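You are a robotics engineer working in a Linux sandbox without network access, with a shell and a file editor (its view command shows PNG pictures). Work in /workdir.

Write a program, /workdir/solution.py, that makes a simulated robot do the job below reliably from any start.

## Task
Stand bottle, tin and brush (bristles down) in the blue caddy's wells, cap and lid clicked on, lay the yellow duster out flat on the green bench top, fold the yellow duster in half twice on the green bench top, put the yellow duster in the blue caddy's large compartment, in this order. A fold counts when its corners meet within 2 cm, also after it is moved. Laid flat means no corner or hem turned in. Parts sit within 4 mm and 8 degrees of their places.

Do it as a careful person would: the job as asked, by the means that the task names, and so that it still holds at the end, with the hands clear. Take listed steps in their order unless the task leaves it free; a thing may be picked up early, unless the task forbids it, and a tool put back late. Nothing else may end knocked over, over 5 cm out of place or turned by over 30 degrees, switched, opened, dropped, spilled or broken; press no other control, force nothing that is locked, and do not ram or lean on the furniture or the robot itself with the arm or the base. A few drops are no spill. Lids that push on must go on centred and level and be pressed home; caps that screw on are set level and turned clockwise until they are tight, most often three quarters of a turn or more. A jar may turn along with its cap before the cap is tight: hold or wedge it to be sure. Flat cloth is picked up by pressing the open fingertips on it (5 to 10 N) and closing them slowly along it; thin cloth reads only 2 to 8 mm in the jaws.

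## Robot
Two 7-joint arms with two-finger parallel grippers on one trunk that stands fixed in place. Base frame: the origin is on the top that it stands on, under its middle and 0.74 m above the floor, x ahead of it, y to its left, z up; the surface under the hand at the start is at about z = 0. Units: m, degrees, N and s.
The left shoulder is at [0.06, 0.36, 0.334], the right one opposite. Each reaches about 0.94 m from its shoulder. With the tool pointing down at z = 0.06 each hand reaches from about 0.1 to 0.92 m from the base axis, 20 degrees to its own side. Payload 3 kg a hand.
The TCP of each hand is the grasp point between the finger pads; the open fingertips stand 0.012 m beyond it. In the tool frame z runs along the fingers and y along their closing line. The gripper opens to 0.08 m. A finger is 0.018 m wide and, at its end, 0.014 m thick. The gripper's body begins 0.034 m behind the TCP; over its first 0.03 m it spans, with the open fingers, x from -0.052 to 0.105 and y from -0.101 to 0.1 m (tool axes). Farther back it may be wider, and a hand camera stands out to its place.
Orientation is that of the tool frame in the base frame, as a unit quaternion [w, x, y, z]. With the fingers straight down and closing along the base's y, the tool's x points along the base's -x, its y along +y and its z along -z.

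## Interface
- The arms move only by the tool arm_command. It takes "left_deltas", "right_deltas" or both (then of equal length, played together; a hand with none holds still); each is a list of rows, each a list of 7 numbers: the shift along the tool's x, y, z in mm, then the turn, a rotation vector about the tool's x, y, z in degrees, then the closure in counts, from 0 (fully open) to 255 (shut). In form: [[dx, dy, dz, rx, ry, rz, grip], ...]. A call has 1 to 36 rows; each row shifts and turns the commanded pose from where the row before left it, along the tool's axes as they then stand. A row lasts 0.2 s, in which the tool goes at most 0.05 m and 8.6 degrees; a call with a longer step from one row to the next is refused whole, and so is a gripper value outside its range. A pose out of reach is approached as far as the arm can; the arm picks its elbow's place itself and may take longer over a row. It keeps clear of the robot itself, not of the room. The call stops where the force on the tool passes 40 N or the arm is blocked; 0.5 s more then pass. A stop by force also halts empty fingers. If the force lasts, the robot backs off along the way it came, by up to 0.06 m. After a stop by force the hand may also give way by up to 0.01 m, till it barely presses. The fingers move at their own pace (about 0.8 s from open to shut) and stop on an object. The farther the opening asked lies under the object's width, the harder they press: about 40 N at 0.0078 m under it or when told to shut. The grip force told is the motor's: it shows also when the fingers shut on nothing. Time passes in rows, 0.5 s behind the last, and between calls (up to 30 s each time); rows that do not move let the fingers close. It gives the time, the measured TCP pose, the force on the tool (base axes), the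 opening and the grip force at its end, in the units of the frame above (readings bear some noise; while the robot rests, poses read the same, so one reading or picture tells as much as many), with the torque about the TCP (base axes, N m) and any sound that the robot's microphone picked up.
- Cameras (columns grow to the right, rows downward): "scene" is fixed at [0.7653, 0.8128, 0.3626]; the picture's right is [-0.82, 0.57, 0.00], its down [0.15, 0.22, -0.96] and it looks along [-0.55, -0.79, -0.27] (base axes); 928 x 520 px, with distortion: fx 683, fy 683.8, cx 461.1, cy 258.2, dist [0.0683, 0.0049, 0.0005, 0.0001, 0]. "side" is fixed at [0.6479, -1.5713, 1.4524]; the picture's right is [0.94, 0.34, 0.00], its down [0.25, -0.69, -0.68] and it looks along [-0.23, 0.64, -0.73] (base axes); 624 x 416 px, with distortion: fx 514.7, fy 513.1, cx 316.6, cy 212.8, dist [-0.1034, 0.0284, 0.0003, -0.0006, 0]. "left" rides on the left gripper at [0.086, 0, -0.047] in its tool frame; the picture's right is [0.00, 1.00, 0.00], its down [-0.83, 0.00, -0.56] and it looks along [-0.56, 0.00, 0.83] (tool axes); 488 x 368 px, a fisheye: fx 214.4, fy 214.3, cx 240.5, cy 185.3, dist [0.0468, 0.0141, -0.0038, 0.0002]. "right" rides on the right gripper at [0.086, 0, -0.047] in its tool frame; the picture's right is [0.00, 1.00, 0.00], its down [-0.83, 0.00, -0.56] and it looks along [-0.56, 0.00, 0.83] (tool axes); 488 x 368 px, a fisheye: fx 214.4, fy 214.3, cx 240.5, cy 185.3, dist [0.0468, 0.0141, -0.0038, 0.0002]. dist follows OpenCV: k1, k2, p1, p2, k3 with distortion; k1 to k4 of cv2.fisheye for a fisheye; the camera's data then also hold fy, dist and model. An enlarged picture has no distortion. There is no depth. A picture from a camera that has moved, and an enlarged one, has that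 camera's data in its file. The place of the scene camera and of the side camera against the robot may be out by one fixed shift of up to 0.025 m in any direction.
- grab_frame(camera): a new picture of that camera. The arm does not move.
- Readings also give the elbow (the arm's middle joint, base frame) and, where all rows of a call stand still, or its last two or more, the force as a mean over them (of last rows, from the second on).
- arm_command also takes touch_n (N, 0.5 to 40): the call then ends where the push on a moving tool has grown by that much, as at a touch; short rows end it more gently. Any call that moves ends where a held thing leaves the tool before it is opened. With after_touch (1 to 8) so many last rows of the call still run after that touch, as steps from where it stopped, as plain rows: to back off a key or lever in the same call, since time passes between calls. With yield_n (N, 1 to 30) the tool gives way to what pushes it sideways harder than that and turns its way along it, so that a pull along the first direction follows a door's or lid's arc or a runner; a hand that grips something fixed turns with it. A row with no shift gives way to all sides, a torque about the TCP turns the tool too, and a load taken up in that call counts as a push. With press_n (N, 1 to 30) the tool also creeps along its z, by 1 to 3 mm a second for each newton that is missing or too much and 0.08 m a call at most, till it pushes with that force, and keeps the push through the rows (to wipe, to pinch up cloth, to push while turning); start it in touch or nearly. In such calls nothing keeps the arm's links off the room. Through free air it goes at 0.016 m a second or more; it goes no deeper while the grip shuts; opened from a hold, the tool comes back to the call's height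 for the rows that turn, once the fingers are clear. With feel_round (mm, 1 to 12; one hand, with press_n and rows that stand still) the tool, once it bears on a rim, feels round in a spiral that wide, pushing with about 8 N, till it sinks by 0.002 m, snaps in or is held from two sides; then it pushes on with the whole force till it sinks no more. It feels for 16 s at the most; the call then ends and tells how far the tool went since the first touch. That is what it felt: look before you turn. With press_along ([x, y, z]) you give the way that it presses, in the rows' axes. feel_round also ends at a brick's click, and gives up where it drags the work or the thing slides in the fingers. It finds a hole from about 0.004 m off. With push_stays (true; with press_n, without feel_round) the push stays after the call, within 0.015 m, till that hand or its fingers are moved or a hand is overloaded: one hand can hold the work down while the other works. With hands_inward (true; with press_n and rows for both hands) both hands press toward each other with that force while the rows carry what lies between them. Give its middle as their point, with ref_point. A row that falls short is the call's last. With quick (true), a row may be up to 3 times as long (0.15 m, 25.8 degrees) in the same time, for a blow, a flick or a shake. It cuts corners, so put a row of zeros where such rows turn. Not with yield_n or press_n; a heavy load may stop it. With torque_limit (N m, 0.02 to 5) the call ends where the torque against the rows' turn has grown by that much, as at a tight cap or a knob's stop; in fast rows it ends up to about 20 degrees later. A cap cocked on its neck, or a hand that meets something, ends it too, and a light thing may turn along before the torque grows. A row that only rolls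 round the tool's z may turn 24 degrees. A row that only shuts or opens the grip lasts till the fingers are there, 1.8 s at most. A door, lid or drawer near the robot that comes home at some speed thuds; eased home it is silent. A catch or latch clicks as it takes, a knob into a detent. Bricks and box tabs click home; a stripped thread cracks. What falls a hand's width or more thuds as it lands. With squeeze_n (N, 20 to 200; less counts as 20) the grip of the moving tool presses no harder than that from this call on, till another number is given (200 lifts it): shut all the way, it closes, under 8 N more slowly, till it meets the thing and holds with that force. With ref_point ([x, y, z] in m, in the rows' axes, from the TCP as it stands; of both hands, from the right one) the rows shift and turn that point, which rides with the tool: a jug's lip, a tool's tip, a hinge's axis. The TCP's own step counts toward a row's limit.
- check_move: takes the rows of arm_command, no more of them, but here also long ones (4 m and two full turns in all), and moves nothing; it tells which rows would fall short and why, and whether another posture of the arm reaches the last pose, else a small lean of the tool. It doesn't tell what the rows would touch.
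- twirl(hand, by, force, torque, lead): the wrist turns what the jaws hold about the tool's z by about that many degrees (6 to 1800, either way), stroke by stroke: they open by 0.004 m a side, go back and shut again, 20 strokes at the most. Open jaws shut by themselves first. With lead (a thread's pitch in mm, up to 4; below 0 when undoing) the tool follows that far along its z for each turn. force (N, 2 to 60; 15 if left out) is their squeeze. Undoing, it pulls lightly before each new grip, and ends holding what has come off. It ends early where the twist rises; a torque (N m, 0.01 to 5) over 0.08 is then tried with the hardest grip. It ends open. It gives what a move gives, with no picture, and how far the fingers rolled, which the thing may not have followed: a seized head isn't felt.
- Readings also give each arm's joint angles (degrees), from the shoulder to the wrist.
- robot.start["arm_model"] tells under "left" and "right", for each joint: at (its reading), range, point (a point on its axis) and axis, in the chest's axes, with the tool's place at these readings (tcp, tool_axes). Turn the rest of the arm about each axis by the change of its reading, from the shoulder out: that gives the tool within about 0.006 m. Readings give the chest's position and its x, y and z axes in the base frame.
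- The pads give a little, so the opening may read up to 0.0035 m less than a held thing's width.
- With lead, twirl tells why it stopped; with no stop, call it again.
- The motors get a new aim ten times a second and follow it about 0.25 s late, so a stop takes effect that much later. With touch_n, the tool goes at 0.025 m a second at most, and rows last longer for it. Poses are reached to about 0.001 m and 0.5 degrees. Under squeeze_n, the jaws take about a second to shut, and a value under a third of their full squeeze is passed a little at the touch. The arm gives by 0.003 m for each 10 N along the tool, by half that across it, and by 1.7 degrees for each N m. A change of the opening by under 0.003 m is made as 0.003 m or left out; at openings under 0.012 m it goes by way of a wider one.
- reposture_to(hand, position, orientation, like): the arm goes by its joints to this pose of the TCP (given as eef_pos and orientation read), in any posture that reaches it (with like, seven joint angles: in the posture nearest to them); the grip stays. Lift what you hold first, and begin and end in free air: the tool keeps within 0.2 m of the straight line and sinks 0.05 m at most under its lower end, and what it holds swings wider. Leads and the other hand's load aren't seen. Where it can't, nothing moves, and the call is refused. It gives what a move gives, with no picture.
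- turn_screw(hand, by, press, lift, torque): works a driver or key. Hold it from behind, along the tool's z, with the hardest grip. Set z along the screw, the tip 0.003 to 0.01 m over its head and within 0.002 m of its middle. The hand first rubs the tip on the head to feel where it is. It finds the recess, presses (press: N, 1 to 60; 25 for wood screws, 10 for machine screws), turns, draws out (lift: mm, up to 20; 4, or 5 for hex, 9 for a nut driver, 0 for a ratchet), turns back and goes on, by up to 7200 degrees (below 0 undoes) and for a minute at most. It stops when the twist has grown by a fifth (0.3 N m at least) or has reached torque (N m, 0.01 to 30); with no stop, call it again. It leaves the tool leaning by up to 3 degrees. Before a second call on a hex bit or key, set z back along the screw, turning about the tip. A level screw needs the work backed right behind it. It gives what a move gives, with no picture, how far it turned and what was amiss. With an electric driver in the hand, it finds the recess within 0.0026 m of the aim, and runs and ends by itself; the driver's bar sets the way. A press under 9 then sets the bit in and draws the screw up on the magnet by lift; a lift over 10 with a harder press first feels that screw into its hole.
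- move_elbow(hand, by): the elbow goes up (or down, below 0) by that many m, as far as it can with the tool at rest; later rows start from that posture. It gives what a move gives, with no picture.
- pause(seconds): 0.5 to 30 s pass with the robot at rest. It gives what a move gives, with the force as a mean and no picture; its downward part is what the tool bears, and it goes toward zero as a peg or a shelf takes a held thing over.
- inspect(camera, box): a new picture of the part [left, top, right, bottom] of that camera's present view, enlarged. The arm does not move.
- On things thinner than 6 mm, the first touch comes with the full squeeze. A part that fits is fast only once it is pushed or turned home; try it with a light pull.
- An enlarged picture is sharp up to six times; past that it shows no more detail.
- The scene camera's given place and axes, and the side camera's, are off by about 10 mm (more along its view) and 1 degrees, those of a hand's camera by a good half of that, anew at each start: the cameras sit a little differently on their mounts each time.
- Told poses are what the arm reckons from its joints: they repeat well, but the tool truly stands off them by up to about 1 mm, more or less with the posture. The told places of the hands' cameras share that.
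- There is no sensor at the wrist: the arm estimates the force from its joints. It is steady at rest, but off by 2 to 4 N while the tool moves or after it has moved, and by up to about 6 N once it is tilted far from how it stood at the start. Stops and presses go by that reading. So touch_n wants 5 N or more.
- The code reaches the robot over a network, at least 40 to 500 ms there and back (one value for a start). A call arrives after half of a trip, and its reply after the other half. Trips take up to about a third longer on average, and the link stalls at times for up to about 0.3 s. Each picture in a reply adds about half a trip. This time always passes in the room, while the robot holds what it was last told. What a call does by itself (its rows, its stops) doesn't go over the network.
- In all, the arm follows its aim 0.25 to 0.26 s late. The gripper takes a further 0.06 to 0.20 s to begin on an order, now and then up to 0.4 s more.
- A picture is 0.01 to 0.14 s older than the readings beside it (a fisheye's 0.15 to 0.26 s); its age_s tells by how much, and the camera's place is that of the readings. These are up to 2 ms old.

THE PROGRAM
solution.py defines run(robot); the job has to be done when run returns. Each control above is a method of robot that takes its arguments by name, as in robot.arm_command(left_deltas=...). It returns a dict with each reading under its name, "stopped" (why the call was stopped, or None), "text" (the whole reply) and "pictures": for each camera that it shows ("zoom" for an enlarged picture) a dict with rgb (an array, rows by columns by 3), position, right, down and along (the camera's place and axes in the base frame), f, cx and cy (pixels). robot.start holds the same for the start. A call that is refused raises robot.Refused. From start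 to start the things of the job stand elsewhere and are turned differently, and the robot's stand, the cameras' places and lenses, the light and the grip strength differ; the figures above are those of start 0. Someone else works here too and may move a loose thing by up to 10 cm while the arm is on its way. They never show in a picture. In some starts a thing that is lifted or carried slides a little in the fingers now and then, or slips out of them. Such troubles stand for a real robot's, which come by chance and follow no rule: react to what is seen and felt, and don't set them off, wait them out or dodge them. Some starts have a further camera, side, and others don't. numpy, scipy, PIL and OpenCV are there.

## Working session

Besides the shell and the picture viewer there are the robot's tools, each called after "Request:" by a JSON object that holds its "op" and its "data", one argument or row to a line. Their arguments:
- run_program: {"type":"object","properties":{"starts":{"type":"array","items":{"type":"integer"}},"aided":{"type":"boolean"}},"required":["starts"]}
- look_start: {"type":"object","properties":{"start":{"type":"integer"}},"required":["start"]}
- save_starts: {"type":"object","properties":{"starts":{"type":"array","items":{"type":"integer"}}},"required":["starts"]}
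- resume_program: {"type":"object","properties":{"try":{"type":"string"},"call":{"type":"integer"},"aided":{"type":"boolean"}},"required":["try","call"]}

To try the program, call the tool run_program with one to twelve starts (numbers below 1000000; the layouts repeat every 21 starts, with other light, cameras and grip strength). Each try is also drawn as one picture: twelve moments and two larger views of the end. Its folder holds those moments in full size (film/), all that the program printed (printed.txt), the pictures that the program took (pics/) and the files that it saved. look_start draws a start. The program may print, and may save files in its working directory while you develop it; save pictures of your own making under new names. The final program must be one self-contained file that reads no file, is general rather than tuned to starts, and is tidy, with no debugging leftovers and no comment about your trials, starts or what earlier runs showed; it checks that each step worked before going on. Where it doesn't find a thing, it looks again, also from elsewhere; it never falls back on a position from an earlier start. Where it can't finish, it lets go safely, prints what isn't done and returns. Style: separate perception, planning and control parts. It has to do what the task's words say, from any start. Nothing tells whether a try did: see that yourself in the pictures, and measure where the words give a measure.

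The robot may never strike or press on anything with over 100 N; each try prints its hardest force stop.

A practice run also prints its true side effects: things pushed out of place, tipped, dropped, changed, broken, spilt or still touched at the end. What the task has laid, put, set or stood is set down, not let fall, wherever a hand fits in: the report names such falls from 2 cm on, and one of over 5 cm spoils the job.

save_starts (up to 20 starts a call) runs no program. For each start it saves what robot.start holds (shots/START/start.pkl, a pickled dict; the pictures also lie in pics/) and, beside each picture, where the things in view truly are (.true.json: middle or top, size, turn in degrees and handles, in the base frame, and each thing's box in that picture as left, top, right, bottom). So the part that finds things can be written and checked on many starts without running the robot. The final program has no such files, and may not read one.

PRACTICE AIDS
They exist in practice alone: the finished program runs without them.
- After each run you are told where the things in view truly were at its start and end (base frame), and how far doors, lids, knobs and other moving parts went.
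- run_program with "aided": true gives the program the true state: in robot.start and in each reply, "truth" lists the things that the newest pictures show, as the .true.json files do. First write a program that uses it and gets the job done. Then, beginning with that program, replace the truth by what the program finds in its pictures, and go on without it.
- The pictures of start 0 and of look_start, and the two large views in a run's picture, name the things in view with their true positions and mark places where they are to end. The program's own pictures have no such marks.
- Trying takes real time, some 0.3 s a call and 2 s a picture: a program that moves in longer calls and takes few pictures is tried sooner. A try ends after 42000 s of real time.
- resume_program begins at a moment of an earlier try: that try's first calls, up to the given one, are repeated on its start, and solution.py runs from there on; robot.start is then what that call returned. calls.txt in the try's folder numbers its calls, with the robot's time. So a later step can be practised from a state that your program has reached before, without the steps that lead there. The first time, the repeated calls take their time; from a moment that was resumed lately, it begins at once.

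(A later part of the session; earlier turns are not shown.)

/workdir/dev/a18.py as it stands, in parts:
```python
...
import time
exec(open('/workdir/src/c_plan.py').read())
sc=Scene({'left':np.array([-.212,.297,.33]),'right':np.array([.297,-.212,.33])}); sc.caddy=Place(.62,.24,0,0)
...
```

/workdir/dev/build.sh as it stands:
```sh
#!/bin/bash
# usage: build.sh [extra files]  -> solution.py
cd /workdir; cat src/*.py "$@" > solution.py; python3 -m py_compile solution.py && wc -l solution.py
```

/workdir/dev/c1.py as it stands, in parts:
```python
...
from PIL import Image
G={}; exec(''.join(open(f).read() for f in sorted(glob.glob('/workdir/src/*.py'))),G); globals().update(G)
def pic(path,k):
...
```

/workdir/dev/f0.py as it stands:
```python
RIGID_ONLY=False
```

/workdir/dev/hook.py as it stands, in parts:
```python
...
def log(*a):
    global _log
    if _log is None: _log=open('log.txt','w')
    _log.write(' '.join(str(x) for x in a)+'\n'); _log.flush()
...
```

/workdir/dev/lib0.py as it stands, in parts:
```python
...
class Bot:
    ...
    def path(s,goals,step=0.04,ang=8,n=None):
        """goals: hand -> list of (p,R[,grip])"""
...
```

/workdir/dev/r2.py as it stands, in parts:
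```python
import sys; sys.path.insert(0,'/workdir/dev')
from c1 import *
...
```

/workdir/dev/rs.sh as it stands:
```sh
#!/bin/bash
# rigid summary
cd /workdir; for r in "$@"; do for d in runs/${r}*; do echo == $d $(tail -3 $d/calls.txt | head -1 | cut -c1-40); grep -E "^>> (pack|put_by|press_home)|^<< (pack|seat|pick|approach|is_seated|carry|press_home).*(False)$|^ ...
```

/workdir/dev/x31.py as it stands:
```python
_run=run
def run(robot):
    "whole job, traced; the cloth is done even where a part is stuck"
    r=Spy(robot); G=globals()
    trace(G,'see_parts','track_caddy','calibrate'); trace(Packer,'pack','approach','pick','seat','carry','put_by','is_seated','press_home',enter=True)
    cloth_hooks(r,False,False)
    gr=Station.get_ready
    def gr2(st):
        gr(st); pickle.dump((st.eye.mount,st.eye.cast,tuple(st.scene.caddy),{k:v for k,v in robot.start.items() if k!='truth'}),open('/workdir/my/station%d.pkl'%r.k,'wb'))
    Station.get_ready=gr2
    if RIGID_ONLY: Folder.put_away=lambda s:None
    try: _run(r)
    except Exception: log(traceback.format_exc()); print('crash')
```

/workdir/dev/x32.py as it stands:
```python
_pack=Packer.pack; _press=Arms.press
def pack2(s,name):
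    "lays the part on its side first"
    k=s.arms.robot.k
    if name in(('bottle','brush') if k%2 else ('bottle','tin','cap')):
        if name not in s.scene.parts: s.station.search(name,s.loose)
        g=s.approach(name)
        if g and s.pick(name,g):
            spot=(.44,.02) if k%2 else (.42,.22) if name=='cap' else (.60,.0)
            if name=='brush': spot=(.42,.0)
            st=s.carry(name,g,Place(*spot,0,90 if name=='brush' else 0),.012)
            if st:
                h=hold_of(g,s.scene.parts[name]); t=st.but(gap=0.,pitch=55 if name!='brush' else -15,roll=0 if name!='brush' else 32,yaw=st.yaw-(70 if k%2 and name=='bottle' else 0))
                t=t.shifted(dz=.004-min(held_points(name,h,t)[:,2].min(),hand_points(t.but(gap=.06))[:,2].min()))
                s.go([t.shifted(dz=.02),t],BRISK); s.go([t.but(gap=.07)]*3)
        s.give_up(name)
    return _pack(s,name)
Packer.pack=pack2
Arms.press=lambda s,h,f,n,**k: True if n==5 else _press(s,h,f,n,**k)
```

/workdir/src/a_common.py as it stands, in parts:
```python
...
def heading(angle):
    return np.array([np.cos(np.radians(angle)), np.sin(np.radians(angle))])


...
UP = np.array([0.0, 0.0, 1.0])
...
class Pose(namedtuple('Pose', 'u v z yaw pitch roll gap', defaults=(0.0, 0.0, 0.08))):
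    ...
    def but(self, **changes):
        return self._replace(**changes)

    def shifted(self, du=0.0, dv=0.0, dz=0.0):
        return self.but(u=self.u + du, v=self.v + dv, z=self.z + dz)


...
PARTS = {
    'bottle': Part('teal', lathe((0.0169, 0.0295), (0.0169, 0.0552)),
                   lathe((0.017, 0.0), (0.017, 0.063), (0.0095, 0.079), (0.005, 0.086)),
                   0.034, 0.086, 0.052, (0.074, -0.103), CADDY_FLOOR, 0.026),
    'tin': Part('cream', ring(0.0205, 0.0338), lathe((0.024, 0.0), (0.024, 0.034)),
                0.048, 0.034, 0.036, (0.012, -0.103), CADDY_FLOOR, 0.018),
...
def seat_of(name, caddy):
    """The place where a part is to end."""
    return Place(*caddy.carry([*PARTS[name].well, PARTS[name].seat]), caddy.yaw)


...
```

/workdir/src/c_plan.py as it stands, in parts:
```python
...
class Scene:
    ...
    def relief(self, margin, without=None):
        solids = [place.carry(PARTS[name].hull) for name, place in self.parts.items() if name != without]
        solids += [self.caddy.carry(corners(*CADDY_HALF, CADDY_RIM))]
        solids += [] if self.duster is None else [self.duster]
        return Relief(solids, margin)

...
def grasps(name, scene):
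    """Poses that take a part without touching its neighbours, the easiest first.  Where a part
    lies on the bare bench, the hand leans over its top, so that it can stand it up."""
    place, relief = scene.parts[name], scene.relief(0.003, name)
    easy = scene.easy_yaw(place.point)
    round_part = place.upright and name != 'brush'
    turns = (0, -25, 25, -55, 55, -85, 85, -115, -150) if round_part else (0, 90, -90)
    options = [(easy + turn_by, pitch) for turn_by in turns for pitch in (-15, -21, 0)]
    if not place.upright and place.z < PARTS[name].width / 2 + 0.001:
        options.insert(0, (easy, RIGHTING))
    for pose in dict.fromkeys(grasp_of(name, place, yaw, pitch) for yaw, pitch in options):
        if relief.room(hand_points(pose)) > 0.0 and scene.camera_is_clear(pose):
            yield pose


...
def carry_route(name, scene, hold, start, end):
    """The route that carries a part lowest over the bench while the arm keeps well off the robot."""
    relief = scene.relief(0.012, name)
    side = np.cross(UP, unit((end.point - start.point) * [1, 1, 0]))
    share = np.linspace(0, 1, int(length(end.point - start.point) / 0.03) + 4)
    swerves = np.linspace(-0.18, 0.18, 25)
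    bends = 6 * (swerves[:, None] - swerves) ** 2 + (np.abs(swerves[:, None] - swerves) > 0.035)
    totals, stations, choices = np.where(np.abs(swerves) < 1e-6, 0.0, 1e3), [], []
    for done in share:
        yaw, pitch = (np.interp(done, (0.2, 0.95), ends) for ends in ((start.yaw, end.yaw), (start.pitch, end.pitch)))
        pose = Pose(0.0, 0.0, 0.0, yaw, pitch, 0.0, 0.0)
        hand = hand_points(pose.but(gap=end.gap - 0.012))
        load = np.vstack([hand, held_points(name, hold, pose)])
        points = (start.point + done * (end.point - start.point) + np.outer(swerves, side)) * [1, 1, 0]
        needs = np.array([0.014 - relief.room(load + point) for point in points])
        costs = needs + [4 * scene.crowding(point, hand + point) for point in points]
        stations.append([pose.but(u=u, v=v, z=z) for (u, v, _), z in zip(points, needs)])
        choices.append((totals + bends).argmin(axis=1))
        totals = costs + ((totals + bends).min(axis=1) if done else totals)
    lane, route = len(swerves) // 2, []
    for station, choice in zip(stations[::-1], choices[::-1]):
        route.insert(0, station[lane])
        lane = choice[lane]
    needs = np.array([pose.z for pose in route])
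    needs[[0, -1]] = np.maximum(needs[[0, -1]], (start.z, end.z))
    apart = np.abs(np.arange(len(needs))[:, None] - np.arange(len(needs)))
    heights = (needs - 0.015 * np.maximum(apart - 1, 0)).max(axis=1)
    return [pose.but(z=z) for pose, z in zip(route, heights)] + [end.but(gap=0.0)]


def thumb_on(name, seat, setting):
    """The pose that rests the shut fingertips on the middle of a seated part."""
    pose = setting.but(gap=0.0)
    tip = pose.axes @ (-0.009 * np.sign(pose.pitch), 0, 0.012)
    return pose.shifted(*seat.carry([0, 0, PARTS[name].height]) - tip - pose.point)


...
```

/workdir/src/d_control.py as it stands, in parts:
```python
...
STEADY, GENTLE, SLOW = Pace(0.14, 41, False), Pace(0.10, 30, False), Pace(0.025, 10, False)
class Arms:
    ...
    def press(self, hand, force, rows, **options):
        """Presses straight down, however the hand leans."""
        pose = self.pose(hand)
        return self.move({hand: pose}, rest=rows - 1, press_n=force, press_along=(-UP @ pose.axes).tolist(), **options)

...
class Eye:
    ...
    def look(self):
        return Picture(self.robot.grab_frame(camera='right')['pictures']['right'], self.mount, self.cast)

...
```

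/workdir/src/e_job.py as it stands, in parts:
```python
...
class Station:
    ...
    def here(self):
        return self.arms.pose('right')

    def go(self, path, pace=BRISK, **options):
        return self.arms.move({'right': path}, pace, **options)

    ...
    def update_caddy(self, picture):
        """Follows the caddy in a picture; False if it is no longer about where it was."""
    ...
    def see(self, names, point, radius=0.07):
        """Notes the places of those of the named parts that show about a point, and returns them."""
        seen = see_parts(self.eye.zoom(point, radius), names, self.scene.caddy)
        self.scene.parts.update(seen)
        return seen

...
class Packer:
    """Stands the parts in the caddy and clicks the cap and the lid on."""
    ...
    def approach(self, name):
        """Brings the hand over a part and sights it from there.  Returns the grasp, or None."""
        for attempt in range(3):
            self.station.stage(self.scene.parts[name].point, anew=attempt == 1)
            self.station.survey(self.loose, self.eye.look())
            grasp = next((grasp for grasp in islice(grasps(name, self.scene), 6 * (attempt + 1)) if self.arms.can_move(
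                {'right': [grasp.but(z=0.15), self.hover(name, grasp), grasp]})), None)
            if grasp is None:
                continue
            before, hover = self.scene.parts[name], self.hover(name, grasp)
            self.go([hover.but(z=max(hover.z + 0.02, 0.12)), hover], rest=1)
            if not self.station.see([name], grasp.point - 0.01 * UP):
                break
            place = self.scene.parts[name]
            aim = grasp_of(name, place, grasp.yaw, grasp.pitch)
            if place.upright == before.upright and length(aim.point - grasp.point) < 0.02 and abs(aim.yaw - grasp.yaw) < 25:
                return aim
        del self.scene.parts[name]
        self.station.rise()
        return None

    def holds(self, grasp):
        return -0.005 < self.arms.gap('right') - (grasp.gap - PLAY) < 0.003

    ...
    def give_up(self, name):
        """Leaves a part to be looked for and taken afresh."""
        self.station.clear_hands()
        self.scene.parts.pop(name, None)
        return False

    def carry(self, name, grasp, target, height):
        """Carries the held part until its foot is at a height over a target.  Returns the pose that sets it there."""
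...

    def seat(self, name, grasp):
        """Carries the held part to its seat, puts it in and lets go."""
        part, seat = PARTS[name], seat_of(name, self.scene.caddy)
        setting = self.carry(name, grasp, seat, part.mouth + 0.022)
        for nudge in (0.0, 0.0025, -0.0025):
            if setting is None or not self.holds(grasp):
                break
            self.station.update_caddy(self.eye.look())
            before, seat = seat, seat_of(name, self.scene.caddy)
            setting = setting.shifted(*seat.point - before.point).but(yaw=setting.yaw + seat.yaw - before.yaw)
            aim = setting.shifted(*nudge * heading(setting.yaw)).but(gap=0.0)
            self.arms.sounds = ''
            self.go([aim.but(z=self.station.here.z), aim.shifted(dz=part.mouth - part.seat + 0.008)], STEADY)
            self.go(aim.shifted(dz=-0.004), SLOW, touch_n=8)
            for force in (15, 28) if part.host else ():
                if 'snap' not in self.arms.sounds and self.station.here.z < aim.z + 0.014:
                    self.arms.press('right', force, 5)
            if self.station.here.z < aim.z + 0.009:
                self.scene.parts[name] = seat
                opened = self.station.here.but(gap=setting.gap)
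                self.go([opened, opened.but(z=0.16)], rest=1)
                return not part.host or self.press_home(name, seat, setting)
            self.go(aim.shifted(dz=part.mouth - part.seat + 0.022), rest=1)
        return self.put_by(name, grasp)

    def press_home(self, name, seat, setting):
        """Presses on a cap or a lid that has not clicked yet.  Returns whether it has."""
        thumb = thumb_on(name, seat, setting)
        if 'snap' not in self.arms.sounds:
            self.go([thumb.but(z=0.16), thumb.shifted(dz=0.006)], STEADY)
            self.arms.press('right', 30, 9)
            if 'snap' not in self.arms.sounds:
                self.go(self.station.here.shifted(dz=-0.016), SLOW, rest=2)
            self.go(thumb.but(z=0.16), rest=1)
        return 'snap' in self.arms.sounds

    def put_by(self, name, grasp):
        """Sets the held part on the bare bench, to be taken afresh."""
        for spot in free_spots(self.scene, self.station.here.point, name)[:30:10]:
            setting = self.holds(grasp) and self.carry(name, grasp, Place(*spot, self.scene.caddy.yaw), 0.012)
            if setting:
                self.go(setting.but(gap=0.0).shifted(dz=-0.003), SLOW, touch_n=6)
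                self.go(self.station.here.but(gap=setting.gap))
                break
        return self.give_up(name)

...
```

```bash
cd /workdir && f(){ sed -e 's/  */ /g; s/\b0\.\([0-9]\)/.\1/g; s/, \.0000, \.0000)/)/g' | grep -v "grab_frame$\|inspect$\|check ok$\|T duster\|see_parts \[\] {}" | cut -c1-150; }; awk '/>> pack \(., tin/{p=1} p' runs/074_start18/log.txt | f | sed -n '14,62p'; echo ......; awk '/>> pack \(., cap/{p=1} p' runs/074_start19/log.txt | f | grep -v "T bottle\|T tin\|T brush\|T caddy\|T lid\|see_parts.*lid" | head -110
```

```text
 T tin [-.0622 .2263 .037 ] yaw 137.0 tilt 0
<< pick True
>> carry (., tin, (-.0630, .2265, .0440, 174.4611, -15, 0, .0640), (.6000, .0000, 0, 0), .0120)
 #129 t94.2 w461 r [.5738 .0087 .0516] [174.5 -15. -.3] F [-1. 1. 0.] gap .0464 gf 44 q [ -82 30 61 153 -39 31 -114]
 T tin [.5742 .0085 .033 ] yaw 137.0 tilt 0
 #130 t95.4 w466 r [.5993 .0006 .0499] [174.6 -15. -.5] F [-2. 1. -0.] gap .0464 gf 45 q [ -82 32 59 150 -40 34 -117]
 T tin [.5996 0. .031 ] yaw 137.0 tilt 0
<< carry (.6000, -.0000, .0360, 174.4611, -15, .0000, .0600)
 #131 t97.9 w477 r [ .5999 -.0003 .0389] [174.7 55.2 .4] F [-3. 1. -1.] gap .0464 gf 44 q [ -39 24 39 160 -127 66 -12]
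 T tin [ .6173 -.0021 .032 ] yaw 149.0 tilt 70
 #132 t99.1 w480 r [ .6001 -.0004 .0389] [174.2 55. -.2] F [-2. 1. 0.] gap .0695 gf 0 q [ -39 24 39 160 -126 66 -12]
 T tin [.6124 .0085 .024 ] yaw -136.0 tilt 90
 #133 t100.7 w485 r [.6005 .0003 .1606] [174.2 54.9 -.2] F [-2. -1. -2.] gap .0794 gf 0 q [ -41 -14 43 166 -108 35 -25]
 = track_caddy [] (.6200, .2389, .0000, .3778)
 #157 t109.4 w544 r [.3874 .267 .3462] [100. 20. -.2] F [-1. 1. -1.] gap .0794 gf 0 q [ -7 1 44 113 -7 85 -16]
 = track_caddy [] (.6206, .2406, .0000, .4172)
 = see_parts [] {tin:(.6286, .0093, .0240, 178.2172, 90, .0000)}
 = see_parts [] {brush:(-.0680, .3706, .0080, .9758), lid:(-.0657, .3045, .0080, 0)}
 = see_parts [] {cap:(-.0250, .1510, .0080, 0)}
>> approach (., tin)
 #164 t113.7 w565 swing r [.629 .0089 .1699] [ 78.7 -14.9 .2] F [-1. 1. 2.] gap .0794 gf 0 q [ 3 -11 -15 162 25 19 -68]
 #176 t121.6 w603 r [.5983 .0112 .0927] [178.3 44.8 -.2] F [-1. 1. -0.] gap .0636 gf 0 q [ -3 4 1 160 -120 35 -20]
 #178 t122.6 w608 r [.5986 .0106 .1605] [178.2 44.7 -.1] F [-2. 1. 1.] gap .0636 gf 0 q [ -4 -12 0 164 -107 30 -39]
<< approach None
 = track_caddy [] (.6206, .2405, .0000, .2341)
 #195 t129.7 w651 r [.3867 .2659 .3481] [100. 19.8 .1] F [-1. 1. -1.] gap .0794 gf 0 q [ 26 0 10 113 -6 85 -17]
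 = track_caddy [] (.6200, .2408, .0000, .3492)
 = see_parts [] {tin:(.6281, .0098, .0240, 178.5903, 90, .0000)}
 = see_parts [] {brush:(-.0689, .3712, .0080, 1.5849), lid:(-.0668, .3050, .0080, 0)}
 = see_parts [] {cap:(-.0258, .1513, .0080, 0)}
>> approach (., tin)
 #203 t134.1 w674 swing r [.628 .0097 .1703] [ 79. -15.3 -0. ] F [-1. 0. 1.] gap .0794 gf 0 q [ 5 -11 -17 162 24 19 -68]
 #217 t142.4 w717 r [.5993 .0109 .0923] [178.6 44.8 -.2] F [-2. 0. -1.] gap .0636 gf 0 q [ -1 4 -2 160 -121 35 -20]
 #219 t143.3 w721 r [.5993 .0112 .1604] [178.4 44.8 -.2] F [-2. -0. 0.] gap .0636 gf 0 q [ -2 -12 -3 164 -107 30 -39]
<< approach None
 = track_caddy [] (.6210, .2396, .0000, .2287)
 #234 t150.1 w760 r [.3869 .2661 .3467] [100.1 20.4 .2] F [-1. 0. 0.] gap .0794 gf 0 q [ 27 1 10 113 -6 86 -16]
 = track_caddy [] (.6202, .2405, .0000, .4385)
 = see_parts [] {tin:(.6283, .0097, .0240, 178.4903, 90, .0000)}
 = see_parts [] {brush:(-.0688, .3709, .0080, .9687), lid:(-.0668, .3049, .0080, 0)}
 = see_parts [] {cap:(-.0258, .1511, .0080, 0)}
>> approach (., tin)
 #242 t153.9 w779 swing r [.6285 .0091 .1703] [ 79. -15.1 .1] F [-0. 2. -0.] gap .0794 gf 0 q [ 5 -11 -17 162 24 19 -68]
 #254 t161.3 w815 r [.5991 .0114 .0924] [178.5 44.7 -.1] F [-2. 1. -0.] gap .0636 gf 0 q [ -1 4 -2 160 -120 34 -20]
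 #256 t162.2 w819 r [.5988 .0106 .1605] [178.4 44.6 -.1] F [-1. 1. -0.] gap .0636 gf 0 q [ -2 -12 -3 164 -107 30 -39]
<< approach None
 = track_caddy [] (.6212, .2395, .0000, .2089)
 #277 t170.5 w870 r [.3869 .2676 .3457] [99.8 20.3 .1] F [-1. 2. -0.] gap .0794 gf 0 q [ 27 1 10 113 -6 86 -16]
 = track_caddy [] (.6204, .2406, .0000, .3406)
......
>> pack (., cap)
>> approach (., cap)
 #135 t173.3 w702 swing r [.0858 .2005 .1701] [178.2 -14.8 .1] F [ 0. -0. -2.] gap .0343 gf 0 q [ 22 0 48 148 28 28 -87]
 = see_parts [] {cap:(-.0319, .1441, .0080, 0)}
 #140 t178.0 w721 r [-.0324 .144 .076 ] [177.6 -15.1 .1] F [ 0. -0. -0.] gap .0421 gf 0 q [ 44 23 37 146 -13 6 -43]
 T cap [-.0262 .2015 .02 ] yaw 129.0 tilt 0
 T cap [-.0226 .2362 .02 ] yaw 127.0 tilt 0
 #142 t179.8 w727 r [-.0323 .1438 .1599] [177.4 -15.3 0. ] F [-0. 1. -1.] gap .0421 gf 0 q [ 17 11 68 147 5 19 -54]
<< approach None
 = track_caddy [] None
>> approach (., cap)
 #148 t184.4 w745 r [-.0229 .2374 .0755] [170.5 -15. 0. ] F [-0. -1. 0.] gap .0421 gf 0 q [ 42 30 34 132 -18 13 -39]
 = see_parts [] {cap:(-.0224, .2366, .0080, 0)}
<< approach (-.0224, .2366, .0245, 170.4979, -15, 0, .0420)
>> pick (., cap, (-.0224, .2366, .0245, 170.4979, -15, 0, .0420))
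 #150 t186.6 w753 r [-.022 .2367 .0246] [170.6 -15. 0. ] F [-2. 1. -2.] gap .0421 gf 0 q [ 48 37 26 130 -21 8 -37]
 #151 t188.5 w758 r [-.0228 .2365 .0365] [170.5 -15. 0. ] F [ 0. 0. -1.] gap .0247 gf 26 q [ 47 35 28 131 -21 9 -37]
 T cap [-.0219 .2369 .02 ] yaw 127.0 tilt 0
<< pick True
>> seat (., cap, (-.0224, .2366, .0245, 170.4979, -15, 0, .0420))
>> carry (., cap, (-.0224, .2366, .0245, 170.4979, -15, 0, .0420), (.6923, .1370, .0725, -.0178), .1120)
 #153 t198.5 w804 r [.5042 .0426 .0482] [170.5 -14.9 -.3] F [-0. -0. -1.] gap .0247 gf 26 q [-83 39 65 157 -58 32 -89]
 T cap [.5028 .0431 .032 ] yaw 127.0 tilt 13
 #154 t202.3 w822 r [.6929 .1387 .1306] [170.5 -14.9 -.3] F [-1. -0. -0.] gap .0247 gf 26 q [ -72 48 69 122 -41 58 -104]
 T cap [.6916 .1386 .114 ] yaw 127.0 tilt 13
<< carry (.6923, .1370, .0890, 170.4979, -15, .0000, .0380)
 = track_caddy [] (.6192, .2405, .0000, .1203)
 #156 t204.2 w831 r [.6931 .1376 .1141] [170.5 -14.8 .1] F [0. 1. 0.] gap .0247 gf 26 q [ -72 50 67 122 -43 56 -104]
 T cap [.6923 .1379 .098 ] yaw 127.0 tilt 13
 #157 t205.5 w837 r [.6937 .1379 .1123] [170.5 -14.8 .1] F [-0. -0. -0.] gap .0247 gf 26 q [ -72 50 67 122 -43 56 -104]
 STOP stopped in row 2 (right hand): the force on the tool changed by as much as was asked; the commanded 
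 T cap [.6937 .1379 .096 ] yaw 127.0 tilt 8
 #158 t206.8 w843 r [.693 .1368 .1285] [171. -15.3 .2] F [ 0. -1. -1.] gap .0247 gf 26 q [ -73 49 69 122 -41 58 -105]
 T cap [.693 .1372 .112 ] yaw 128.0 tilt 9
 = track_caddy [] (.6194, .2405, .0000, .0980)
 #160 t208.7 w853 r [.6911 .1392 .1177] [170.4 -14.8 -.4] F [-2. -0. 7.] gap .0247 gf 26 q [ -71 49 68 122 -42 57 -104]
 T cap [.6916 .1386 .102 ] yaw 127.0 tilt 1
 #161 t210.2 w862 r [.6906 .1386 .1102] [170.4 -14.9 -.3] F [-0. 1. -2.] gap .0247 gf 26 q [ -71 50 67 122 -43 56 -104]
 STOP stopped in row 3 (right hand): the force on the tool changed by as much as was asked; the commanded 
 T cap [.6916 .1386 .095 ] yaw 128.0 tilt 2
 #162 t211.5 w869 r [.6911 .1379 .1289] [170.9 -15.2 .2] F [-0. 1. -0.] gap .0247 gf 26 q [ -73 49 69 122 -41 57 -105]
 T cap [.6923 .1379 .114 ] yaw 128.0 tilt 1
 = track_caddy [] (.6195, .2404, .0000, .0828)
 #164 t213.3 w878 r [.6966 .1366 .114 ] [170.4 -14.8 0. ] F [ 1. 1. -0.] gap .0247 gf 26 q [ -71 50 67 121 -42 56 -104]
 T cap [.6979 .1365 .099 ] yaw 127.0 tilt 2
 #165 t214.9 w887 r [.6966 .1378 .1089] [170.4 -14.8 0. ] F [ 0. -0. -1.] gap .0247 gf 26 q [ -71 50 66 121 -43 56 -104]
 STOP stopped in row 3 (right hand): the force on the tool changed by as much as was asked; the commanded 
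 T cap [.6965 .1379 .094 ] yaw 128.0 tilt 6
 #166 t216.2 w893 r [.6954 .1365 .1286] [170.9 -15.4 0. ] F [ 1. 2. -2.] gap .0247 gf 26 q [ -72 48 69 121 -40 58 -106]
 T cap [.6951 .1365 .113 ] yaw 128.0 tilt 7
>> put_by (., cap, (-.0224, .2366, .0245, 170.4979, -15, 0, .0420))
>> carry (., cap, (-.0224, .2366, .0245, 170.4979, -15, 0, .0420), (.7000, -.0200, .0000, .0828), .0120)
 #168 t220.3 w914 r [ .7002 -.0196 .0291] [170.5 -14.8 .1] F [-1. 0. -0.] gap .0247 gf 26 q [ -86 49 57 133 -52 46 -114]
 T cap [ .7 -.0198 .014 ] yaw 132.0 tilt 7
<< carry (.7000, -.0200, .0165, 170.4979, -15, .0000, .0380)
 #169 t221.5 w921 r [ .7004 -.0199 .0281] [170.5 -14.7 0. ] F [-1. -0. 0.] gap .0247 gf 26 q [ -86 49 57 133 -52 46 -114]
 STOP stopped in row 2 (right hand): the force on the tool changed by as much as was asked; the commanded 
 T cap [ .7 -.0198 .013 ] yaw 132.0 tilt 6
 #170 t222.8 w926 r [ .7004 -.0197 .0281] [170.5 -14.8 .1] F [-1. 0. -0.] gap .0377 gf 0 q [ -86 49 57 133 -52 46 -114]
 T cap [ .6993 -.0191 .012 ] yaw 131.0 tilt 0
 #171 t224.6 w932 r [ .7002 -.0196 .1599] [170.5 -14.7 0. ] F [-1. 1. -2.] gap .0538 gf 0 q [-104 39 82 136 -37 58 -120]
<< put_by False
<< seat False
 = track_caddy [] (.6190, .2397, .0000, .1806)
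 = see_parts [] {cap:(.6982, -.0185, .0000, 0)}
>> approach (., cap)
 = see_parts [] {cap:(.6980, -.0184, .0000, 0)}
 #179 t232.5 w963 r [ .6984 -.0185 .0676] [ 70.8 -14.9 -.2] F [1. 0. 1.] gap .0419 gf 0 q [-68 22 39 152 -22 3 -36]
 = see_parts [] {cap:(.6981, -.0188, .0000, 0)}
<< approach (.6981, -.0188, .0165, 70.7799, -15, 0, .0420)
>> pick (., cap, (.6981, -.0188, .0165, 70.7799, -15, 0, .0420))
 #181 t234.7 w970 r [ .6976 -.0185 .0159] [ 70.9 -15. 0. ] F [-1. 1. -1.] gap .0419 gf 0 q [-52 30 22 149 -25 -5 -34]
 #182 t236.4 w978 r [ .6983 -.0188 .029 ] [ 70.3 -15. .1] F [ 0. 0. -2.] gap .0252 gf 26 q [-55 28 25 150 -25 -3 -34]
 T cap [ .6986 -.0198 .024 ] yaw 130.0 tilt 1
<< pick True
>> seat (., cap, (.6981, -.0188, .0165, 70.7799, -15, 0, .0420))
>> carry (., cap, (.6981, -.0188, .0165, 70.7799, -15, 0, .0420), (.6933, .1369, .0725, .1806), .1120)
 #184 t240.2 w995 r [.6927 .1366 .1284] [ 71.2 -14.9 0. ] F [-1. 1. -2.] gap .0247 gf 26 q [-50 19 42 140 -16 14 -22]
 T cap [.693 .1372 .123 ] yaw 134.0 tilt 2
<< carry (.6933, .1369, .0890, 70.7799, -15, .0000, .0380)
 = track_caddy [] (.6191, .2395, .0000, .1252)
 #186 t242.2 w1004 r [.693 .1365 .1142] [ 70.6 -14.9 .1] F [1. 1. 1.] gap .0247 gf 26 q [-46 21 38 140 -18 12 -20]
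 T cap [.693 .1372 .109 ] yaw 134.0 tilt 2
 #187 t244.0 w1013 r [.6939 .1368 .0988] [ 70.5 -15.3 -.1] F [-0. 1. -1.] gap .0247 gf 26 q [-44 23 34 139 -20 10 -19]
 STOP stopped in row 5 (right hand): the force on the tool changed by as much as was asked; the commanded 
 T cap [.6944 .1372 .093 ] yaw 134.0 tilt 1
 #188 t245.3 w1018 r [.693 .137 .1294] [ 70.5 -15. -0. ] F [ 0. 0. -1.] gap .0247 gf 26 q [-49 19 41 140 -16 14 -22]
 T cap [.6937 .1379 .124 ] yaw 134.0 tilt 1
 = track_caddy [] (.6192, .2397, .0000, .1382)
 #190 t247.2 w1028 r [.694 .1393 .1141] [ 71.1 -14.9 0. ] F [ 0. -1. 0.] gap .0247 gf 26 q [-46 21 38 139 -18 12 -20]
 T cap [.6944 .14 .109 ] yaw 134.0 tilt 1
 #191 t249.1 w1037 r [.6937 .1392 .0995] [ 70.7 -14.9 -.1] F [ 1. 1. -0.] gap .0247 gf 26 q [-43 23 34 139 -20 10 -18]
 STOP stopped in row 5 (right hand): the force on the tool changed by as much as was asked; the commanded 
 T cap [.6937 .1393 .094 ] yaw 134.0 tilt 3
 #192 t250.4 w1043 r [.694 .1391 .1276] [ 71.1 -15. 0. ] F [ 1. 1. -2.] gap .0247 gf 26 q [-49 20 41 140 -16 14 -22]
 T cap [.6944 .1386 .122 ] yaw 134.0 tilt 3
 T cap [.6951 .1393 .122 ] yaw 134.0 tilt 3
 = track_caddy [] (.6193, .2398, .0000, .0982)
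 #194 t252.3 w1053 r [.6926 .135 .1151] [ 70.5 -14.9 .1] F [0. 2. 0.] gap .0247 gf 27 q [-46 21 38 140 -18 12 -20]
 T cap [.6937 .1351 .11 ] yaw 134.0 tilt 3
 #195 t254.4 w1063 r [.6939 .1344 .1008] [ 70.6 -15. -0. ] F [-0. 0. 1.] gap .0242 gf 26 q [-44 23 34 140 -20 10 -19]
 STOP stopped in row 6 (right hand): the force on the tool changed by as much as was asked; the commanded 
 T cap [.6951 .1365 .095 ] yaw 134.0 tilt 10
 #196 t255.7 w1069 r [.6914 .1348 .1275] [ 70.6 -15. -0. ] F [ 1. 1. -1.] gap .0242 gf 26 q [-49 19 41 141 -15 13 -22]
 T cap [.6923 .1365 .122 ] yaw 134.0 tilt 10
>> put_by (., cap, (.6981, -.0188, .0165, 70.7799, -15, 0, .0420))
>> carry (., cap, (.6981, -.0188, .0165, 70.7799, -15, 0, .0420), (.7000, -.0200, .0000, .0982), .0120)
 #198 t259.5 w1087 r [ .7005 -.0194 .0277] [ 70.6 -15. -0. ] F [ 0. 1. -2.] gap .0242 gf 26 q [-55 28 25 149 -23 -3 -36]
 T cap [ .7014 -.017 .022 ] yaw 134.0 tilt 11
<< carry (.7000, -.0200, .0165, 70.7799, -15, .0000, .0380)
```

```bash
cd /workdir && cat > dev/ed.py <<'E'
def sub(f,a,b):
    f='/workdir/src/'+f; s=open(f).read(); assert s.count(a)==1,(f,a[:60],s.count(a)); open(f,'w').write(s.replace(a,b))
def between(f,a,b,new):
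    f='/workdir/src/'+f; s=open(f).read(); i=s.index(a); j=s.index(b,i) if b else len(s); open(f,'w').write(s[:i]+new+s[j:])
A,B,C,D,E,F,G='a_common.py','b_see.py','c_plan.py','d_control.py','e_job.py','f_fold.py','g_run.py'
E
python3 - <<'E'
import sys; sys.path.insert(0,'/workdir/dev')
from ed import *
between(E,'    def seat(self','    def press_home','''    def seat(self, name, grasp):
        """Carries the held part to its seat, feels it in and lets go."""
        part, before = PARTS[name], seat_of(name, self.scene.caddy)
        setting = self.carry(name, grasp, before, part.mouth + 0.024)
        if setting is None:
            return self.put_by(name, grasp)
        self.station.update_caddy(self.eye.look())
        seat = seat_of(name, self.scene.caddy)
        aim = setting.shifted(*seat.point - before.point).but(yaw=setting.yaw + seat.yaw - before.yaw, gap=0.0)
        above = aim.but(z=self.station.here.z)
        self.arms.sounds = ''
        self.go([above, aim.shifted(dz=part.mouth - part.seat + 0.012)], STEADY)
        self.go(aim.shifted(dz=-0.004), SLOW, touch_n=8)
        if not self.holds(grasp):
            return self.give_up(name)
        if 'snap' not in self.arms.sounds and (part.host or self.station.here.z > aim.z + 0.008):
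            self.arms.press('right', 20 if part.host else 9, 5, feel_round=4)
        if 'snap' not in self.arms.sounds and self.station.here.z > aim.z + (0.005 if part.host else 0.012):
            self.go(above, rest=1)
            return self.put_by(name, grasp)
        self.scene.parts[name] = seat
        opened = self.station.here.but(gap=setting.gap)
        self.go([opened, opened.but(z=0.16)], rest=1)
        return not part.host or self.press_home(name, seat, aim)

''')
sub(E,'''            if not self.station.see([name], grasp.point - 0.01 * UP):
''','''            if not self.station.see([name], grasp.point - 0.01 * UP) and before.upright:
''')
sub(E,'islice(grasps(name, self.scene), 6 * (attempt + 1))','islice(grasps(name, self.scene), 8 * (attempt + 1))')
sub(C,'for pitch in (-15, -21, 0)]','for pitch in (-15, -21, 0, 15)]')
E
python3 - <<'E'
s=open('/workdir/dev/x32.py').read()
s=s.replace("(('bottle','brush') if k%2 else ('bottle','tin','cap'))","(('brush','bottle') if k%2 else ('tin','cap'))").replace("spot=(.44,.02) if k%2 else (.42,.22) if name=='cap' else (.60,.0)","spot=(.44,.14) if k%2 or name=='cap' else (.60,.0)").replace("spot=(.42,.0)","spot=(.62,-.02)")
s=s[:s.index('Arms.press=')]+'''
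_so=seat_of; _seat=Packer.seat
def seat2(s,name,g):
    "aims off by 2 mm"
    d=(.002 if PARTS[name].host else .0035)*heading(97*s.arms.robot.n); log('OFF',d)
    globals()['seat_of']=lambda n,c:_so(n,c)._replace(u=_so(n,c).u+d[0],v=_so(n,c).v+d[1])
    try: return _seat(s,name,g)
    finally: globals()['seat_of']=_so
Packer.seat=seat2
'''
open('/workdir/dev/x33.py','w').write(s)
E
bash dev/build.sh dev/hook.py dev/clothhook.py dev/f1.py dev/x31.py dev/x33.py
```

```text
1753 solution.py
```

Request:
{"op": "run_program", "data": {
  "starts": [18,19],
  "aided": true
}}

```text
start 18: the program ran to its end; ended at 229 s after 199 calls; force stops 0; side effects: none; picture: runs/075_start18/film.png
truly, at the start (base frame, m): spray bottle middle [0.033, 0.167, 0.051], turned 137.0 degrees; polish tin middle [0.116, 0.205, 0.025], turned 137.0 degrees; grille brush middle [0.217, 0.311, 0.025], turned 137.0 degrees; teal cap middle [0.091, 0.126, 0.02], turned 137.0 degrees; red lid middle [0.171, 0.263, 0.014], turned 137.0 degrees; yellow duster middle [0.354, -0.015, 0.019], its own corners [[0.332, -0.123, 0.001], [0.287, -0.022, 0.001], [0.302, -0.011, 0.013], [0.46, -0.025, 0.001]], 25% lying open; green bench top top [0.247, -0.177, 0.0], turned 135.0 degrees; blue caddy's large compartment top [0.636, -0.24, 0.004], turned 135.0 degrees; blue caddy middle [0.608, -0.269, 0.013], turned 135.0 degrees
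truly, at the end (base frame, m): spray bottle middle [0.586, -0.396, 0.047], turned 143.0 degrees; polish tin middle [0.542, -0.351, 0.021], turned 126.0 degrees; grille brush middle [0.489, -0.296, 0.021], turned 135.0 degrees; teal cap middle [0.586, -0.396, 0.084], turned 141.0 degrees; red lid middle [0.542, -0.351, 0.037], turned 13.0 degrees; yellow duster middle [0.354, -0.015, 0.019], its own corners [[0.332, -0.123, 0.001], [0.287, -0.022, 0.001], [0.302, -0.011, 0.013], [0.46, -0.025, 0.001]], 25% lying open; green bench top top [0.247, -0.177, 0.0], turned 135.0 degrees; blue caddy's large compartment top [0.635, -0.242, 0.004], turned 135.0 degrees; blue caddy middle [0.607, -0.27, 0.013], turned 135.0 degrees; lens ring middle [0.674, -0.45, -0.181], turned 135.0 degrees; speaker module middle [0.593, -0.532, -0.172], turned 135.0 degrees; orange t-shirt middle [0.365, -0.671, 0.044], its own corners (two of the hem, then the upper outer ends) [[0.425, -0.599, 0.004], [0.371, -0.692, 0.002], [0.331, -0.524, 0.012], [0.456, -0.665, 0.001]], the middle of its top edge [0.264, -0.727, 0.004], 12% lying open; panel kit board middle [0.405, -0.238, -0.186], turned 135.0 degrees; green terminal plug middle [0.499, -0.633, -0.175], turned 135.0 degrees

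start 19: the program ran to its end; ended at 336 s after 230 calls; force stops 1, the hardest at 40 N; side effects: none; picture: runs/075_start19/film.png
truly, at the start (base frame, m): spray bottle middle [0.026, 0.173, 0.051], turned 129.0 degrees; polish tin middle [0.115, 0.199, 0.025], turned 129.0 degrees; grille brush middle [0.228, 0.291, 0.025], turned 129.0 degrees; teal cap middle [0.079, 0.124, 0.02], turned 129.0 degrees; red lid middle [0.177, 0.25, 0.014], turned 129.0 degrees; yellow duster middle [0.354, -0.015, 0.019], its own corners [[0.332, -0.123, 0.001], [0.287, -0.022, 0.001], [0.302, -0.011, 0.013], [0.46, -0.025, 0.001]], 25% lying open; green bench top top [0.248, -0.177, 0.0], turned 135.0 degrees; blue caddy's large compartment top [0.636, -0.24, 0.004], turned 135.0 degrees; blue caddy middle [0.608, -0.269, 0.013], turned 135.0 degrees
truly, at the end (base frame, m): spray bottle middle [0.593, -0.388, 0.047], turned 70.0 degrees; polish tin middle [0.549, -0.343, 0.021], turned -5.0 degrees; grille brush middle [0.498, -0.29, 0.021], turned -45.0 degrees; teal cap middle [0.593, -0.388, 0.084], turned 132.0 degrees; red lid middle [0.549, -0.343, 0.037], turned 10.0 degrees; yellow duster middle [0.354, -0.015, 0.019], its own corners [[0.332, -0.123, 0.001], [0.287, -0.022, 0.001], [0.302, -0.011, 0.013], [0.46, -0.025, 0.001]], 25% lying open; green bench top top [0.248, -0.177, 0.0], turned 135.0 degrees; blue caddy's large compartment top [0.642, -0.235, 0.004], turned 135.0 degrees; blue caddy middle [0.613, -0.263, 0.013], turned 135.0 degrees; lens ring middle [0.674, -0.45, -0.181], turned 135.0 degrees; speaker module middle [0.593, -0.532, -0.172], turned 135.0 degrees; panel kit board middle [0.405, -0.238, -0.186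], turned 135.0 degrees; orange t-shirt middle [0.365, -0.671, 0.044], its own corners (two of the hem, then the upper outer ends) [[0.426, -0.599, 0.004], [0.371, -0.692, 0.002], [0.331, -0.523, 0.012], [0.456, -0.665, 0.001]], the middle of its top edge [0.264, -0.727, 0.004], 12% lying open; green terminal plug middle [0.499, -0.633, -0.175], turned 135.0 degrees
```

```bash
cd /workdir && bash dev/rs.sh 075; grep -h "^     \* " runs/075*/log.txt | cut -c1-170
```

```text
== runs/075_start18 197 228.6 s arm_command
>> pack bottle)|     STOP stopped in row 5 (right hand): it sank and bears again, or is held from two sides; the com|>> pack tin)|      T tin [ 0.6166 -0.0014  0.031 ] yaw 149.0 tilt 69|      T tin [0.6095 0.0099 0.024 ] yaw -138.0 tilt 90|      T tin [0.6095 0.0085 0.024 ] yaw -138.0 tilt 90|      T tin [0.6095 0.0099 0.034 ] yaw -139.0 tilt 90|>> put_by tin|      T tin [0.5763 0.0106 0.033 ] yaw 164.0 tilt 12|      T tin [0.5763 0.0106 0.021 ] yaw 163.0 tilt 11|     STOP stopped in row 5 (right hand): it sank and bears again, or is held from two sides; the com|>> pack brush)|>> pack cap)|<< pick  False|>> press_home cap|     * heard : snap|>> pack lid)|     STOP stopped in row 5 (right hand): it sank and bears again, or is held from two sides; the com|     * heard : snap|>> press_home lid|
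== runs/075_start19 228 334.8 s arm_command
>> pack bottle)|     STOP stopped in row 19 (right hand): the force on the tool passed its limit at 40 N (the readin|     STOP stopped in row 5 (right hand): it sank and bears again, or is held from two sides; the com|>> pack tin)|     STOP stopped in row 6 (right hand): the held thing left the tool; the commanded pose is now the|<< carry  None|>> put_by tin|<< seat  False|     STOP stopped in row 5 (right hand): it sank and bears again, or is held from two sides; the com|>> pack brush)|      T brush [ 0.6265 -0.0226  0.027 ] yaw 45.0 tilt 31|>> pack cap)|     STOP stopped in row 3 (right hand): the arm was blocked (arm near the robot's body); the comman|<< pick  False|     STOP stopped in row 36 (right hand): the held thing left the tool; the commanded pose is now th|<< carry  None|>> put_by cap|<< seat  False|>> press_home cap|     * heard : snap|>> pack lid)|      T lid [0.6307 0.1457 0.054 ] yaw 10.0 tilt 10|      T lid [0.6314 0.145  0.044 ] yaw 10.0 tilt 10|     STOP stopped in row 5 (right hand): it sank and bears again, or is held from two sides; the com|     * heard : snap|>> press_home lid|
     * the right tool went since the first touch : [0.0007, -0.0021, -0.0219]
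     * the right tool went since the first touch : [0.0024, -0.0017, -0.0139]
     * the right tool went since the first touch : [-0.0004, -0.0001, -0.0001]
     * heard : snap
     * the right tool went since the first touch : [-0.0038, -0.0009, -0.008]
     * heard : snap
     * the right tool went since the first touch : [-0.0019, 0.0021, -0.022]
     * the right tool went since the first touch : [0.0014, -0.0024, -0.0144]
     * the right tool went since the first touch : [0.0007, -0.0003, 0.0001]
     * heard : snap
     * the right tool went since the first touch : [-0.0006, 0.0002, -0.0054]
     * heard : snap
```

```bash
cd /workdir; f(){ sed -e 's/  */ /g; s/\b0\.\([0-9]\)/.\1/g; s/, \.0000, \.0000)/)/g' | grep -v "grab_frame$\|inspect$\|check ok$\|T duster\|see_parts\|track_caddy" | cut -c1-150; }; cat runs/075_start19/log.txt | f | grep -B8 -A5 "passed its limit"; echo ....; cat runs/075_start19/log.txt | f | grep -B8 -A8 "was blocked"; echo ....; cat runs/075_start18/log.txt | f | grep -B7 -A3 "pick False"; echo; cat runs/075_start18/log.txt | f | grep -v " T " | grep -B5 -A3 "press_home (., cap"
```

```text
 #28 t33.4 w128 r [-.1044 .1418 .0718] [-176.4 -14.6 -0. ] F [-0. -0. -2.] gap .0328 gf 26 q [ 42 35 43 133 -42 16 -21]
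 T bottle [-.1039 .1421 .062 ] yaw 129.0 tilt 1
<< pick True
>> carry (., bottle, (-.1042, .1413, .0600, 183.6014, -15, 0, .0500), (.4400, .1400, 0, 0), .0120)
 #30 t41.8 w167 r [.4397 .139 .0645] [-176.4 -15.1 -.3] F [-2. -3. 7.] gap .0322 gf 26 q [-59 35 65 151 -44 32 -93]
 T bottle [.4327 .1386 .043 ] yaw 132.0 tilt 0
<< carry (.4400, .1400, .0520, 183.6014, -15, .0000, .0460)
 #31 t46.6 w192 r [.4397 .1434 .0616] [114. 54.6 0. ] F [-0. -1. 0.] gap .0322 gf 26 q [ -1 37 36 124 -44 87 -1]
 STOP stopped in row 19 (right hand): the force on the tool passed its limit at 40 N (the readings are fro
 T bottle [.4405 .1421 .043 ] yaw 62.0 tilt 0
 #32 t48.0 w198 r [.4399 .1397 .0374] [113.6 54.7 .1] F [-1. -1. 0.] gap .0702 gf 0 q [ 0 40 35 123 -45 85 1]
 #33 t49.9 w204 r [.4394 .1394 .1607] [113.5 54.5 .1] F [-1. -0. -1.] gap .0801 gf 0 q [ -4 22 41 127 -35 92 -9]
 #45 t60.2 w248 r [.3898 .2657 .3451] [100. 20.4 .2] F [ 0. 0. -2.] gap .0801 gf 0 q [ -9 1 46 113 -7 86 -16]
 #50 t64.8 w267 r [.0642 .2315 .2869] [150.1 19.9 -.1] F [ 0. 1. -1.] gap .0801 gf 0 q [ 12 12 67 117 -19 78 -17]
....
<< pack None
>> pack (., cap)
>> approach (., cap)
 #166 t224.4 w868 swing r [.0875 .2003 .17 ] [177.6 -14.8 0. ] F [ 1. 1. -1.] gap .0343 gf 0 q [ 18 0 53 148 28 28 -86]
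 #171 t229.2 w885 r [-.0332 .1429 .0761] [177.9 -15. -0. ] F [-1. 0. 1.] gap .0424 gf 0 q [ 44 24 37 146 -14 7 -42]
<< approach (-.0322, .1445, .0245, 177.7897, -15, 0, .0420)
>> pick (., cap, (-.0322, .1445, .0245, 177.7897, -15, 0, .0420))
 #173 t231.4 w891 r [-.031 .1451 .0429] [177.9 -15. -0. ] F [ 1. 1. -2.] gap .0424 gf 0 q [ 50 28 29 144 -17 3 -40]
 STOP stopped in row 3 (right hand): the arm was blocked (arm near the robot's body); the commanded pose i
 #174 t233.3 w896 r [-.0308 .1458 .1602] [177.8 -15.1 .1] F [-0. -0. -1.] gap .0585 gf 0 q [ 15 12 69 147 2 19 -52]
<< pick False
>> approach (., cap)
 #182 t238.6 w917 r [-.0329 .1439 .0757] [178. -15. -.3] F [-0. -0. -0.] gap .0424 gf 0 q [ 42 24 38 145 -16 8 -40]
<< approach (-.0327, .1441, .0245, 177.8028, -15, 0, .0420)
>> pick (., cap, (-.0327, .1441, .0245, 177.8028, -15, 0, .0420))
 #184 t240.7 w923 r [-.0332 .144 .0247] [178. -14.9 .2] F [ 0. 1. -1.] gap .0424 gf 0 q [ 54 31 25 142 -21 0 -37]
 #185 t242.0 w927 r [-.0322 .1435 .036 ] [177.4 -14.9 -.3] F [-0. 0. -1.] gap .0255 gf 26 q [ 51 30 28 143 -20 2 -37]
....
 T cap [-.0445 .2128 .02 ] yaw 142.0 tilt 0
<< approach (-.0303, .1681, .0245, 176.4194, -15, 0, .0420)
>> pick (., cap, (-.0303, .1681, .0245, 176.4194, -15, 0, .0420))
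 #156 t151.8 w631 r [-.0308 .1693 .0244] [176.4 -14.9 -.2] F [-1. -0. 1.] gap .042 gf 0 q [ 65 30 20 139 24 3 -73]
 T cap [-.0495 .2263 .02 ] yaw 142.0 tilt 0
 #157 t152.8 w634 r [-.0296 .1674 .0365] [176.4 -14.9 -.2] F [-1. 1. -0.] gap .0 gf 32 q [ 65 28 21 140 24 4 -73]
 #158 t154.3 w638 r [-.0295 .1672 .16 ] [176.3 -15. .2] F [ 0. 0. -0.] gap .0161 gf 0 q [ 64 6 22 143 23 22 -67]
<< pick False
>> approach (., cap)
 #164 t156.5 w649 r [-.0504 .2256 .0752] [173.7 -14.9 -0. ] F [-0. 0. 2.] gap .042 gf 0 q [ 68 26 15 131 18 14 -65]
<< approach (-.0495, .2256, .0245, 173.4058, -15, 0, .0420)

 #173 t174.4 w711 r [.6946 .1382 .0894] [173.3 -15.2 .2] F [-1. 2. 1.] gap .0255 gf 44 q [ -45 31 38 123 -12 44 -128]
 STOP stopped in row 7 (right hand): the force on the tool changed by as much as was asked; the commanded 
 #174 t191.3 w776 r [.6947 .1381 .0892] [173.1 -14.6 .3] F [-1. 2. 8.] gap .0255 gf 44 q [ -45 31 38 123 -12 43 -127]
 * the right tool went since the first touch : [-.0004, -.0001, -.0001]
 #175 t192.9 w782 r [.6946 .1365 .1564] [173.4 -14.8 .3] F [-1. 1. 0.] gap .0374 gf 0 q [ -49 22 43 124 -6 51 -131]
>> press_home (., cap, (.6949, .1376, .0725, -.0238), (.6949, .1376, .0890, 173.2849, -15))
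 #176 t194.1 w785 r [.6895 .1388 .1157] [173.1 -15.4 -.2] F [-2. 0. 1.] gap .0 gf 34 q [ -46 27 40 124 -9 46 -128]
 #177 t196.4 w795 r [.6921 .1401 .1094] [172.8 -14.6 0. ] F [-4. -3. 30.] gap .0 gf 34 q [ -45 28 40 124 -10 45 -128]
 * heard : snap
```

```bash
cd /workdir && python3 - <<'E'
import sys; sys.path.insert(0,'/workdir/dev')
from ed import *
between(E,'''        if 'snap' not in self.arms.sounds and (part.host or''','''            self.go(above, rest=1)''','''        if not self.clicked() and self.station.here.z > aim.z + (0.003 if part.host else 0.008):
            self.arms.press('right', 20 if part.host else 9, 5, feel_round=4)
        if part.host and not self.clicked():
            self.arms.press('right', 20, 6)
        if not self.clicked() and self.station.here.z > aim.z + (0.005 if part.host else 0.012):
''')
between(E,'''    def press_home(''','''    def put_by''','''    def clicked(self):
        return 'snap' in self.arms.sounds

    def press_home(self, name, seat, setting):
        """Presses with the shut fingertips on a cap or a lid that has not clicked yet.  Returns whether it has."""
        thumb = thumb_on(name, seat, setting)
        if not self.clicked():
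            self.go([thumb.but(z=0.16), thumb.shifted(dz=0.006)], STEADY)
            self.arms.press('right', 30, 9)
            if not self.clicked():
                self.go(self.station.here.shifted(dz=-0.016), SLOW, rest=2)
            self.go(thumb.but(z=0.16), rest=1)
        return self.clicked()

''')
sub(C,'''    relief = scene.relief(0.012, name)
    side =''','''    relief = scene.relief(0.012, name)
    relief.heights[relief.heights > 0] += 0.01
    side =''')
E
bash dev/build.sh dev/hook.py dev/clothhook.py dev/f0.py dev/x31.py
```

```text
1732 solution.py
```

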